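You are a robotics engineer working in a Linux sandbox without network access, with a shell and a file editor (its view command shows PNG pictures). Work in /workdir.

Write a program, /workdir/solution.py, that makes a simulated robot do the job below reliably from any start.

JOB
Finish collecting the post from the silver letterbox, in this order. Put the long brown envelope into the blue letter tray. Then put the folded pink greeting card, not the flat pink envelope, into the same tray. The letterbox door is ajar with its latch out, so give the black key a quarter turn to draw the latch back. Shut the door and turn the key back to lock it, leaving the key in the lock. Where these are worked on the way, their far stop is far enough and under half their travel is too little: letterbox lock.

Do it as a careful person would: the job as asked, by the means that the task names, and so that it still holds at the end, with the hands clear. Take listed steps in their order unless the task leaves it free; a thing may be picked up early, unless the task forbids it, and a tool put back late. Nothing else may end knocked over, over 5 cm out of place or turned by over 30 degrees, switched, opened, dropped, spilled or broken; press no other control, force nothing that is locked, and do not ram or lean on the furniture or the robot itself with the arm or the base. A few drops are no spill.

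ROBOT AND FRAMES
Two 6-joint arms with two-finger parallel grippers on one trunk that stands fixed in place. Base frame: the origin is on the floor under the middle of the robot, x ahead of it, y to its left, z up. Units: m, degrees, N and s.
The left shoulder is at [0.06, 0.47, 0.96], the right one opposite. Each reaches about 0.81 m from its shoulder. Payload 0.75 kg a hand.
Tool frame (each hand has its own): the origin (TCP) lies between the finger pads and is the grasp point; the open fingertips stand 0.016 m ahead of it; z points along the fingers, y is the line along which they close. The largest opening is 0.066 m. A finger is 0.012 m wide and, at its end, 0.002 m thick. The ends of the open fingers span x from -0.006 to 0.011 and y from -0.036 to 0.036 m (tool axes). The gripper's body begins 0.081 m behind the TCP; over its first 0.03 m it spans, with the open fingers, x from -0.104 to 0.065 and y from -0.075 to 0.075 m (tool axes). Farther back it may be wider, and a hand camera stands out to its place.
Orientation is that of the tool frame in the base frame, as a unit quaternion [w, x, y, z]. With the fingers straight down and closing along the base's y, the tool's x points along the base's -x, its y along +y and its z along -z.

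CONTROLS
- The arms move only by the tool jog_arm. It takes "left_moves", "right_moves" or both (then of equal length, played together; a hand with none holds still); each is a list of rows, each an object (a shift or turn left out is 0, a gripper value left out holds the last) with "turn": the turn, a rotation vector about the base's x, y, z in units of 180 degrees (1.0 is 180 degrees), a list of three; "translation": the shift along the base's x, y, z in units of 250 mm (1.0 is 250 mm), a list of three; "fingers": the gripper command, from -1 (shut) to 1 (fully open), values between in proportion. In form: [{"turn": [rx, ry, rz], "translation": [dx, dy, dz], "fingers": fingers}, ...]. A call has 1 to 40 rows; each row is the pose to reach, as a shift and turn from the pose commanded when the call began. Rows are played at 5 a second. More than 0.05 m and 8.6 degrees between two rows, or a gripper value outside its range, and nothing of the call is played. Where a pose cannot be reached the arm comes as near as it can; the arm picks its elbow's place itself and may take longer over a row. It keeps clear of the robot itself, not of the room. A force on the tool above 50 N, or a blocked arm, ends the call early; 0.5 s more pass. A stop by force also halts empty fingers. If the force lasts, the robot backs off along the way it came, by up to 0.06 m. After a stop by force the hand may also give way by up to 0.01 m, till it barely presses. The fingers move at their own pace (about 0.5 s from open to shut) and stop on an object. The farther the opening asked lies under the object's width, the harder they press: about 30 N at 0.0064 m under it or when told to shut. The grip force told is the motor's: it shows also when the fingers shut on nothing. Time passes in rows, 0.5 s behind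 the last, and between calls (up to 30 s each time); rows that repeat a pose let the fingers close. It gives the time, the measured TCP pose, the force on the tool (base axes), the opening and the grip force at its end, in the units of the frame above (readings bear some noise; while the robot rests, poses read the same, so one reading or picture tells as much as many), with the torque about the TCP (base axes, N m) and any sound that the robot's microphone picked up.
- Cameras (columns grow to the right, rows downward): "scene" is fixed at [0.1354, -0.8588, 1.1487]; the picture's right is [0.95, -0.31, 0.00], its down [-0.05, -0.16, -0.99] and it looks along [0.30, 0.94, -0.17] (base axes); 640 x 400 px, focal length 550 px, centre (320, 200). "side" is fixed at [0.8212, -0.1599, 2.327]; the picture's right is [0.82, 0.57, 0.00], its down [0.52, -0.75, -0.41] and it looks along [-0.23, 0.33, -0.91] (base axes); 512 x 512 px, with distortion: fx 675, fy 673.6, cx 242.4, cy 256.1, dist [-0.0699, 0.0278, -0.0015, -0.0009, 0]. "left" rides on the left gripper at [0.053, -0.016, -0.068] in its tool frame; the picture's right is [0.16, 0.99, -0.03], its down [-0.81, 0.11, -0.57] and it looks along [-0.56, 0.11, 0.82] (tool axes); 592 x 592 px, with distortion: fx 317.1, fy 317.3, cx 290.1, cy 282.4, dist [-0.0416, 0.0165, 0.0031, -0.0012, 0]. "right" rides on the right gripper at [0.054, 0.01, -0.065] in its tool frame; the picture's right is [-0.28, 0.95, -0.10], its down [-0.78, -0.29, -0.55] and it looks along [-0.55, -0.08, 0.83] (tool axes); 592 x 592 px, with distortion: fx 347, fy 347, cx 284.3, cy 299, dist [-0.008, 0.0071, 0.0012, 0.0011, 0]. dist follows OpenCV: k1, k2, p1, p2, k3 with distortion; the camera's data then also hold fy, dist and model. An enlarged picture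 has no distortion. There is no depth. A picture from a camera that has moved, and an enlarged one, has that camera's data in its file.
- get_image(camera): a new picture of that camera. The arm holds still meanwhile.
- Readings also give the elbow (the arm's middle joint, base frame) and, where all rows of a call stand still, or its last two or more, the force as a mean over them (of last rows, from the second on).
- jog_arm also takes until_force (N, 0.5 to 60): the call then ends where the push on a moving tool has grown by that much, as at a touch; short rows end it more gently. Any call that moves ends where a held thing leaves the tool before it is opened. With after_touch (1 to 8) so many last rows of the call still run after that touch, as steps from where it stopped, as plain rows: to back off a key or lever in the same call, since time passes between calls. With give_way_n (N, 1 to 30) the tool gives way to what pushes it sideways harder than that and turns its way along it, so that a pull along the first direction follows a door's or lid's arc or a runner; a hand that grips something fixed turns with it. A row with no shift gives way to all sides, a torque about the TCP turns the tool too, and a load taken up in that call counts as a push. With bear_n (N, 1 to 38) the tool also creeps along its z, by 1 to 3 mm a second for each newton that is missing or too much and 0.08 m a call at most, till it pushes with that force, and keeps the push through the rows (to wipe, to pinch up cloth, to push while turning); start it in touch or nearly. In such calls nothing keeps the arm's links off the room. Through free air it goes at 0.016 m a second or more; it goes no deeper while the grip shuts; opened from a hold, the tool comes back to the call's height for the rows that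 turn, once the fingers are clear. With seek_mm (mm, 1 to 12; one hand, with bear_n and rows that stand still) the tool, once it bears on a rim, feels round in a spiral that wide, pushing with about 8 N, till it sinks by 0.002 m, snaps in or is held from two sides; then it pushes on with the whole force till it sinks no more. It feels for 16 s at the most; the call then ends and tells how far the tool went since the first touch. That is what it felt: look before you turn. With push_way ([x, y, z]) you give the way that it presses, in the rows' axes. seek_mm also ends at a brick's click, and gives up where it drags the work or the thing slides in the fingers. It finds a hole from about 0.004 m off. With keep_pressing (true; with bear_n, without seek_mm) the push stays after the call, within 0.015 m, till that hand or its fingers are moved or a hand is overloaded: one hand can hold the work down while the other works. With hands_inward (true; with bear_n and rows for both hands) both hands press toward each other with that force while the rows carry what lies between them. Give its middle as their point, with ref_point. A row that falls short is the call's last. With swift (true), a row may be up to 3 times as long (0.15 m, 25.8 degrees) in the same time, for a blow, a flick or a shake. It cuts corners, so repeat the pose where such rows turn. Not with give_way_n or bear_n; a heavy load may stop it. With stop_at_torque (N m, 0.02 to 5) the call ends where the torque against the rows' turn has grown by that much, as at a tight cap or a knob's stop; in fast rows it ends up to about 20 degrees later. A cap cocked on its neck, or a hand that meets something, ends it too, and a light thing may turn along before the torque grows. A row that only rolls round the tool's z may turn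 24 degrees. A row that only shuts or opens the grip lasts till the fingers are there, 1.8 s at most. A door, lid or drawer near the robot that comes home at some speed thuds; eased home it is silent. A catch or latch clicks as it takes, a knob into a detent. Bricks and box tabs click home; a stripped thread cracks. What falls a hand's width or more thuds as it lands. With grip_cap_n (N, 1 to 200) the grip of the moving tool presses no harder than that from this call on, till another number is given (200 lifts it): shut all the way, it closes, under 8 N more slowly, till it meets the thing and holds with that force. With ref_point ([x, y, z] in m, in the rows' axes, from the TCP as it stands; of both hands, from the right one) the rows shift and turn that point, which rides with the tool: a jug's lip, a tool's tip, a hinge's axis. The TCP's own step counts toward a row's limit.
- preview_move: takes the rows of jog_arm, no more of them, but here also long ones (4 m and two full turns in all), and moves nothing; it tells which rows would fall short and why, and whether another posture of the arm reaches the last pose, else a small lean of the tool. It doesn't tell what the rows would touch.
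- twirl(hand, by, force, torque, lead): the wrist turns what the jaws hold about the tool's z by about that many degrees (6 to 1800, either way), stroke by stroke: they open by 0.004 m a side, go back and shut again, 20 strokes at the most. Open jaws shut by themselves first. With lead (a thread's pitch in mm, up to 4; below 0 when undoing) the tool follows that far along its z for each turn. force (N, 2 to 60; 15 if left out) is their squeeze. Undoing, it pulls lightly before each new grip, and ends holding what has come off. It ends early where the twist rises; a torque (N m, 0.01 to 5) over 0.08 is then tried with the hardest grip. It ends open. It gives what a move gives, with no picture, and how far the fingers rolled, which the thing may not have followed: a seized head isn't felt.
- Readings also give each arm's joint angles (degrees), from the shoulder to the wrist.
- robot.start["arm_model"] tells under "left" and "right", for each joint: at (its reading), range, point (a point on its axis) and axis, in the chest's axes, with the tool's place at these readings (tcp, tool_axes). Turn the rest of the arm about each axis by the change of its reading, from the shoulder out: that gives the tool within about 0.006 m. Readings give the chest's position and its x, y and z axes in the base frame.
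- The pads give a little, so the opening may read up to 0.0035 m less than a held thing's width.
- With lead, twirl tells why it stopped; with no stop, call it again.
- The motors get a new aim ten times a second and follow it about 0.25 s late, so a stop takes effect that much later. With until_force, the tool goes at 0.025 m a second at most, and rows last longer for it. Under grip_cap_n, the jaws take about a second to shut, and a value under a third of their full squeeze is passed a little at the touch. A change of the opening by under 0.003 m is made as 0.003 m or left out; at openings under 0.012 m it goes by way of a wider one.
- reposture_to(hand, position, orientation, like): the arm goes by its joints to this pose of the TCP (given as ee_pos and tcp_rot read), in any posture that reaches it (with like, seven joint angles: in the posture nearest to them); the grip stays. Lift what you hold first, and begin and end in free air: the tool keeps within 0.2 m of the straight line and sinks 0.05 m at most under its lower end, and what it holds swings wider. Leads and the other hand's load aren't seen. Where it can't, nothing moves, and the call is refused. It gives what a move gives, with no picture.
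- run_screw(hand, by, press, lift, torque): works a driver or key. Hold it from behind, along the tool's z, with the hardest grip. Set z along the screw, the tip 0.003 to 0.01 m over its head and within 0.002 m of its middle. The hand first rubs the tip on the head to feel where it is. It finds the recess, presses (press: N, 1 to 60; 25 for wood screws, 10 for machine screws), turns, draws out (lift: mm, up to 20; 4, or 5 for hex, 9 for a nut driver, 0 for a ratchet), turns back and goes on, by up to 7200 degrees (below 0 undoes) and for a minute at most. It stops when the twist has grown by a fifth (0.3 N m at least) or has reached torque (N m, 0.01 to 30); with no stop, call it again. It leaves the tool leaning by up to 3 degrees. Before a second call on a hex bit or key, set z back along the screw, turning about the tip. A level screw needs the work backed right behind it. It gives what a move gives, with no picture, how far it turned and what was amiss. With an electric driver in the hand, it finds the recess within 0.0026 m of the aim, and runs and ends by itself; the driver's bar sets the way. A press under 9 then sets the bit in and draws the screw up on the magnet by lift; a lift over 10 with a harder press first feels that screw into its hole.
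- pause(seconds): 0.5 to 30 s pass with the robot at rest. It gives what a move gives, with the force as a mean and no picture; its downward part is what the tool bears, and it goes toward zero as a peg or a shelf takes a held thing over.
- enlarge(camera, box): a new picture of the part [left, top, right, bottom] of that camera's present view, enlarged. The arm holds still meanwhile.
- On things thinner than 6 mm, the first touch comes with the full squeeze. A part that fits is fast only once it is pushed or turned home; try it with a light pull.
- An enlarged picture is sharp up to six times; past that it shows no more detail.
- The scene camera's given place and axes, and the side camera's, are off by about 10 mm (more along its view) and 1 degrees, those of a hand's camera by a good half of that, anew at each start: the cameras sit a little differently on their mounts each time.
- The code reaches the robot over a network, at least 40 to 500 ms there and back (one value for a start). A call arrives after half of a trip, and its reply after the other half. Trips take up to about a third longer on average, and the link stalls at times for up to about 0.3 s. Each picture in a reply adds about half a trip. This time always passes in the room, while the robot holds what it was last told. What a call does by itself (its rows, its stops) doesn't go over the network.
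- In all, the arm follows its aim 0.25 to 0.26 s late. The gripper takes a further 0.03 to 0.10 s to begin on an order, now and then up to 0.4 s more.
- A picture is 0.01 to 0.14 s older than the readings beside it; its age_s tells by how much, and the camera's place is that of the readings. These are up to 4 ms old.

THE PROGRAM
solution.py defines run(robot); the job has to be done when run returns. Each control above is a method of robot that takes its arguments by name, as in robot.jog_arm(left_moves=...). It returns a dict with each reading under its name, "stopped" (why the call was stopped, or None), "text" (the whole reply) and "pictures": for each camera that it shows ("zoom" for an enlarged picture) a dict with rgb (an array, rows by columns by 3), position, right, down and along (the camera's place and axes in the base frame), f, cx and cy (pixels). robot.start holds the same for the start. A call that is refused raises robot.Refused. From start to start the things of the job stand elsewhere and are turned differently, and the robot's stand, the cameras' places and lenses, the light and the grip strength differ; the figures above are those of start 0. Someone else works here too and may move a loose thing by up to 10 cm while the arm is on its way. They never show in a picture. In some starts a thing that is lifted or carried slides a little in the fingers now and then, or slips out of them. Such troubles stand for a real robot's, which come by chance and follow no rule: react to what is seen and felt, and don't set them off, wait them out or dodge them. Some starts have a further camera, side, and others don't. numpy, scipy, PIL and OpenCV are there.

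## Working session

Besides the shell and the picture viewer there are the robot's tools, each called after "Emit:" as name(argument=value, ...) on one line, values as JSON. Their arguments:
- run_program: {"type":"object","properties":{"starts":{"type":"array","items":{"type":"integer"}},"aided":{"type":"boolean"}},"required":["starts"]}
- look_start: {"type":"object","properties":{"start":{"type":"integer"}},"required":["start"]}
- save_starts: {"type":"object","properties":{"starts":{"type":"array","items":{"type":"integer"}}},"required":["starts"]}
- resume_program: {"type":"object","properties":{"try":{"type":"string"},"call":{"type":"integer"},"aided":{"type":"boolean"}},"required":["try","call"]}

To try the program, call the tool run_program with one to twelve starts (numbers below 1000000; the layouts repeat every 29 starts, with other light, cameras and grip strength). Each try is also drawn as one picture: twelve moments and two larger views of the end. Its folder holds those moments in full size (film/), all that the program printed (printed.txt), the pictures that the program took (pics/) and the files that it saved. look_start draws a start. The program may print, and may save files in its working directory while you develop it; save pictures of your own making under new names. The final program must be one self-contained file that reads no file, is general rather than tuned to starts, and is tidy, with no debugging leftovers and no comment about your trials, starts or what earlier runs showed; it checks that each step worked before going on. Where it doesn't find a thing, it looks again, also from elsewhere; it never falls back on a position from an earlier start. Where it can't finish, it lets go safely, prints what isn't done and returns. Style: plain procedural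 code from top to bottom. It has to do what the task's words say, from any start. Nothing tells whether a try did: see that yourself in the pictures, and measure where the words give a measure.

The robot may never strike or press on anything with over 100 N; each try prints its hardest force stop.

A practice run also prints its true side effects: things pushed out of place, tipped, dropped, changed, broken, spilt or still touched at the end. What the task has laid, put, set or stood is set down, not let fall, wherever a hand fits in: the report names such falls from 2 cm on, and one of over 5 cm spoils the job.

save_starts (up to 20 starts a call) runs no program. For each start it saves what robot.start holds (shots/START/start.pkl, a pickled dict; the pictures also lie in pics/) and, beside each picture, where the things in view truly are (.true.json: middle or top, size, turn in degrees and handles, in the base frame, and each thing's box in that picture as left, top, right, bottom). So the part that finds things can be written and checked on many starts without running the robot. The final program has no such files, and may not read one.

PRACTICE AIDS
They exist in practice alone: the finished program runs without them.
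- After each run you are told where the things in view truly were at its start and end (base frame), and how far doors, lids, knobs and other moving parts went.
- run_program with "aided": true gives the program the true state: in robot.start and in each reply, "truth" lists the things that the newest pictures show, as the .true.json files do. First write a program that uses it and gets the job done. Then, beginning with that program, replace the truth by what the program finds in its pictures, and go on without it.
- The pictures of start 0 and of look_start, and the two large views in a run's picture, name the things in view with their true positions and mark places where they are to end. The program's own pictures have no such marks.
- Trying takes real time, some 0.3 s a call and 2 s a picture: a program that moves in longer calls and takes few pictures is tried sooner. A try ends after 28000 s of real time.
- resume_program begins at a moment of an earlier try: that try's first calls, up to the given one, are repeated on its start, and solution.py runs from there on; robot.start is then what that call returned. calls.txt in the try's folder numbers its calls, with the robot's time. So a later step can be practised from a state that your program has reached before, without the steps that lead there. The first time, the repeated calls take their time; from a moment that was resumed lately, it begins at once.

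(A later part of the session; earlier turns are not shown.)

View /workdir/tmp/ends.png

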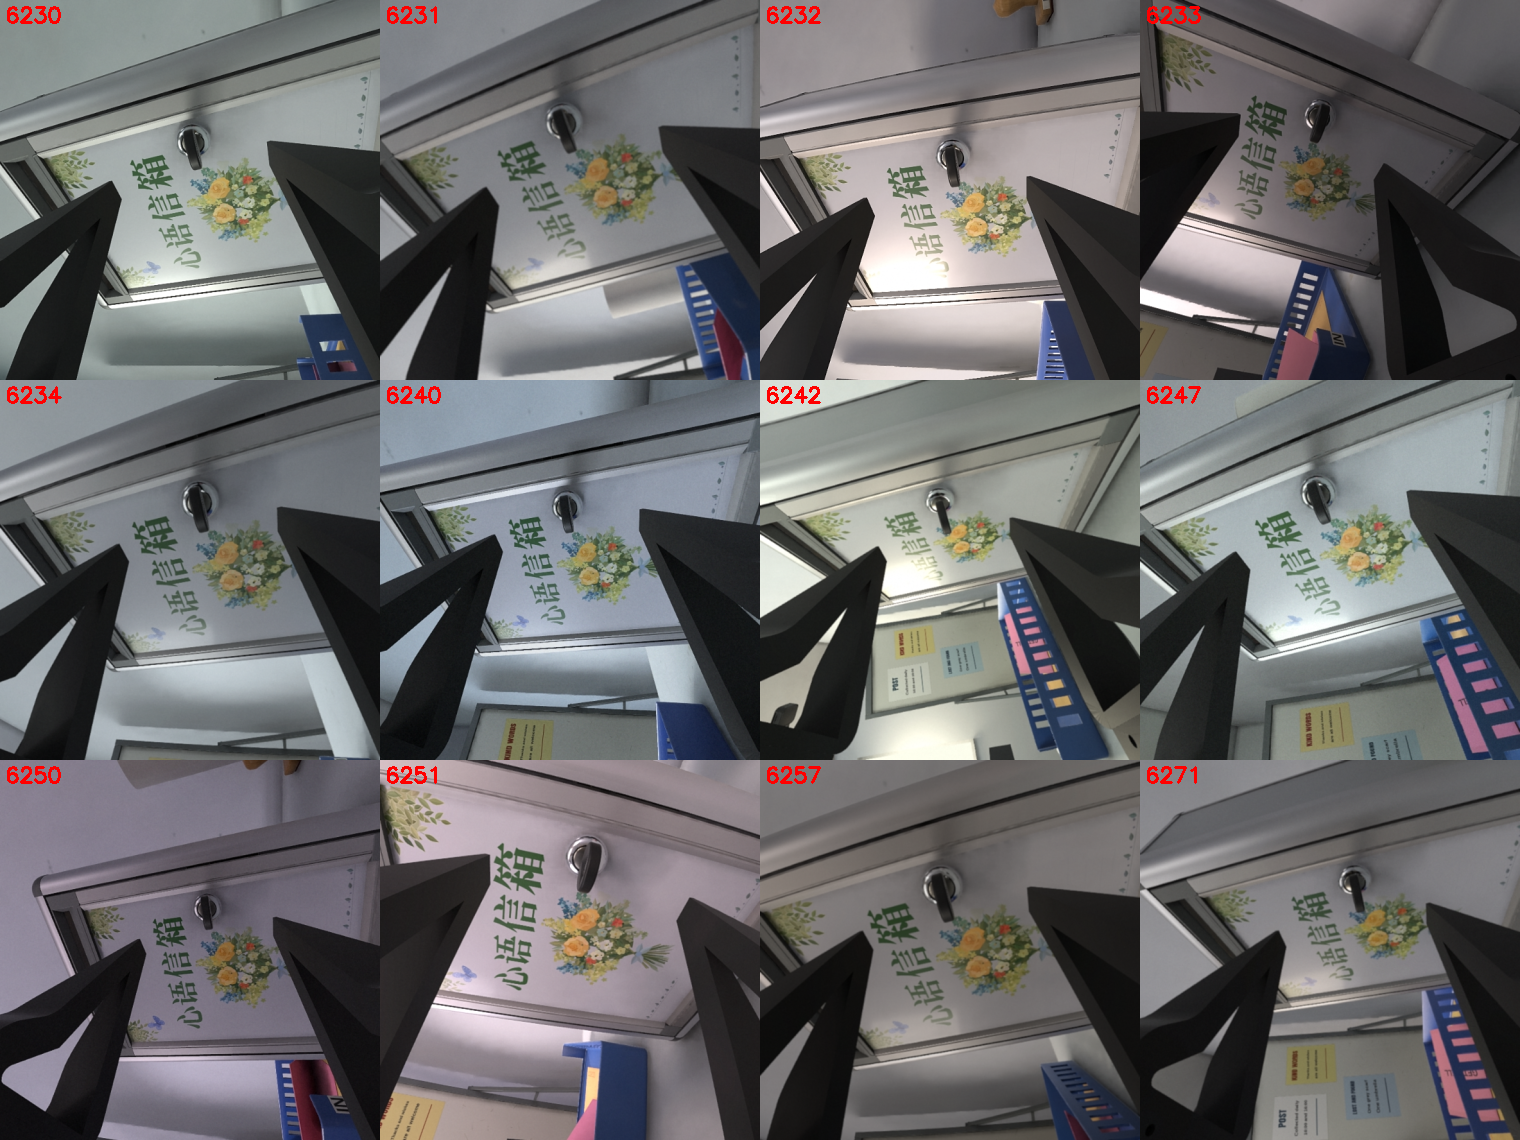

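View /workdir/runs/105_start6234/film.png

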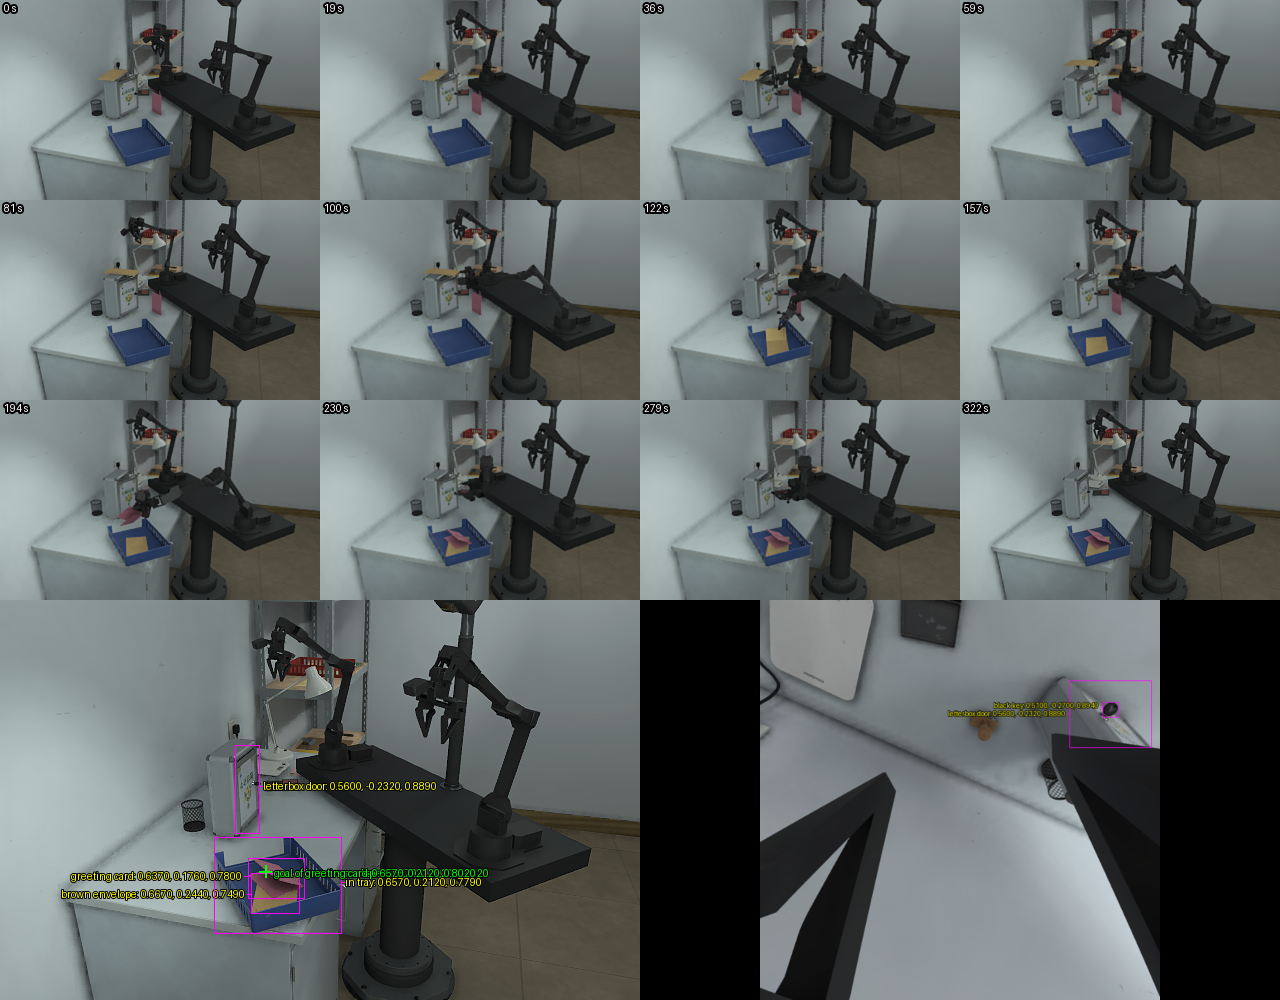

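```bash
cd /workdir && cmp solution.py final_103.py && echo same && python3 -m py_compile solution.py && echo compiles; grep -nE "^(import|from) " solution.py; echo "--- file access / aids / leftovers:"; grep -nE "open\(|imwrite|imread|pickle|np\.(load|save)|truth|json|DEBUG|debug|TODO|trial|start [0-9]|layout|sleep" solution.py; echo "--- prints:"; grep -n "print(" solution.py; echo "--- end:"; tail -70 solution.py
```

```text
same
compiles
10:import itertools
12:import cv2
13:import numpy as np
14:from scipy.optimize import least_squares
15:from scipy.spatial.distance import cdist
16:from scipy.spatial.transform import Rotation
--- file access / aids / leftovers:
--- prints:
1847:        print("Not done:", undone)
--- end:
                    short = abs(key["twist"] - stop)
                    if turned and exactly and 7 < short < 13:  # one more stroke, which goes that much further
                        key["pry"] += short
                        exactly = False
                    elif turned and short < 13:
                        return True
                    key["aside"] = np.clip(key["aside"] + 0.001 * np.sign(slide) * (abs(slide) > 0.008), -0.002, 0.001)
    return False


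def lock_letterbox(robot):
    """Draw the latch back, shut the door and lock it. Returns whether it is seen shut with the key in."""
    for _ in range(2):
        if not (turn_key(robot, LATCH_IN) and turn_key(robot, LATCH_OUT)
                and look_at_letterbox(robot, plan_turning(LATCH_OUT))):
            return False
        if ajar() < 4:
            return True
    return False


def straighten_letterbox(robot):
    """If working the key has turned the letterbox far, push it back. Returns whether it is straight enough.

    The push is low down, so that the box doesn't tip, and goes part of the way, as the box also slides.
    """
    for _ in range(3):
        if abs(skew()) < 24:
            break
        side = np.sign(skew())
        pivot = scene["box"] @ shift(-0.02, -0.125 * side)
        pushed = pivot @ turn(Z, 19 * side - skew()) @ inverse(pivot) @ scene["door"]
        plan = plan_push(LOW_SPOTS[int(side > 0)], pushed, 0)
        if plan["cost"] >= IMPOSSIBLE:
            break
        park(robot, OTHER[plan["hand"]])
        push_door(robot, plan)
        if not look_at_letterbox(robot, plan_turning(LATCH_OUT)):
            return False
    return abs(skew()) < 28


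# ---------------------------------------------------------------- the job

def do_job(robot):
    """Work through the steps in their order. Returns what isn't done, or None."""
    get_ready(robot)
    if not find(robot, ["envelope"], survey):
        return "the brown envelope wasn't found, so nothing was begun"
    place_letterbox()
    if not (find(robot, ["card"], survey) and find(robot, ["tray"], survey)):
        return "the card or the tray wasn't found, so nothing was begun"
    place_letterbox()  # anew, as card and tray have sharpened the scale
    if not put_in_tray(robot, ["envelope"]):
        return "the envelope and the card aren't in the tray, and the letterbox isn't locked"
    if not put_in_tray(robot, ["card", "fallen card"]):
        return "the card isn't in the tray, and the letterbox isn't locked"
    if not lock_letterbox(robot):
        return "the letterbox isn't seen to be shut and locked with its key in"
    if not straighten_letterbox(robot):
        return "the letterbox has turned and isn't seen to be straight again"
    return None


def run(robot):
    undone = do_job(robot)
    for hand in HANDS:
        park(robot, hand)
    if undone:
        print("Not done:", undone)
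```

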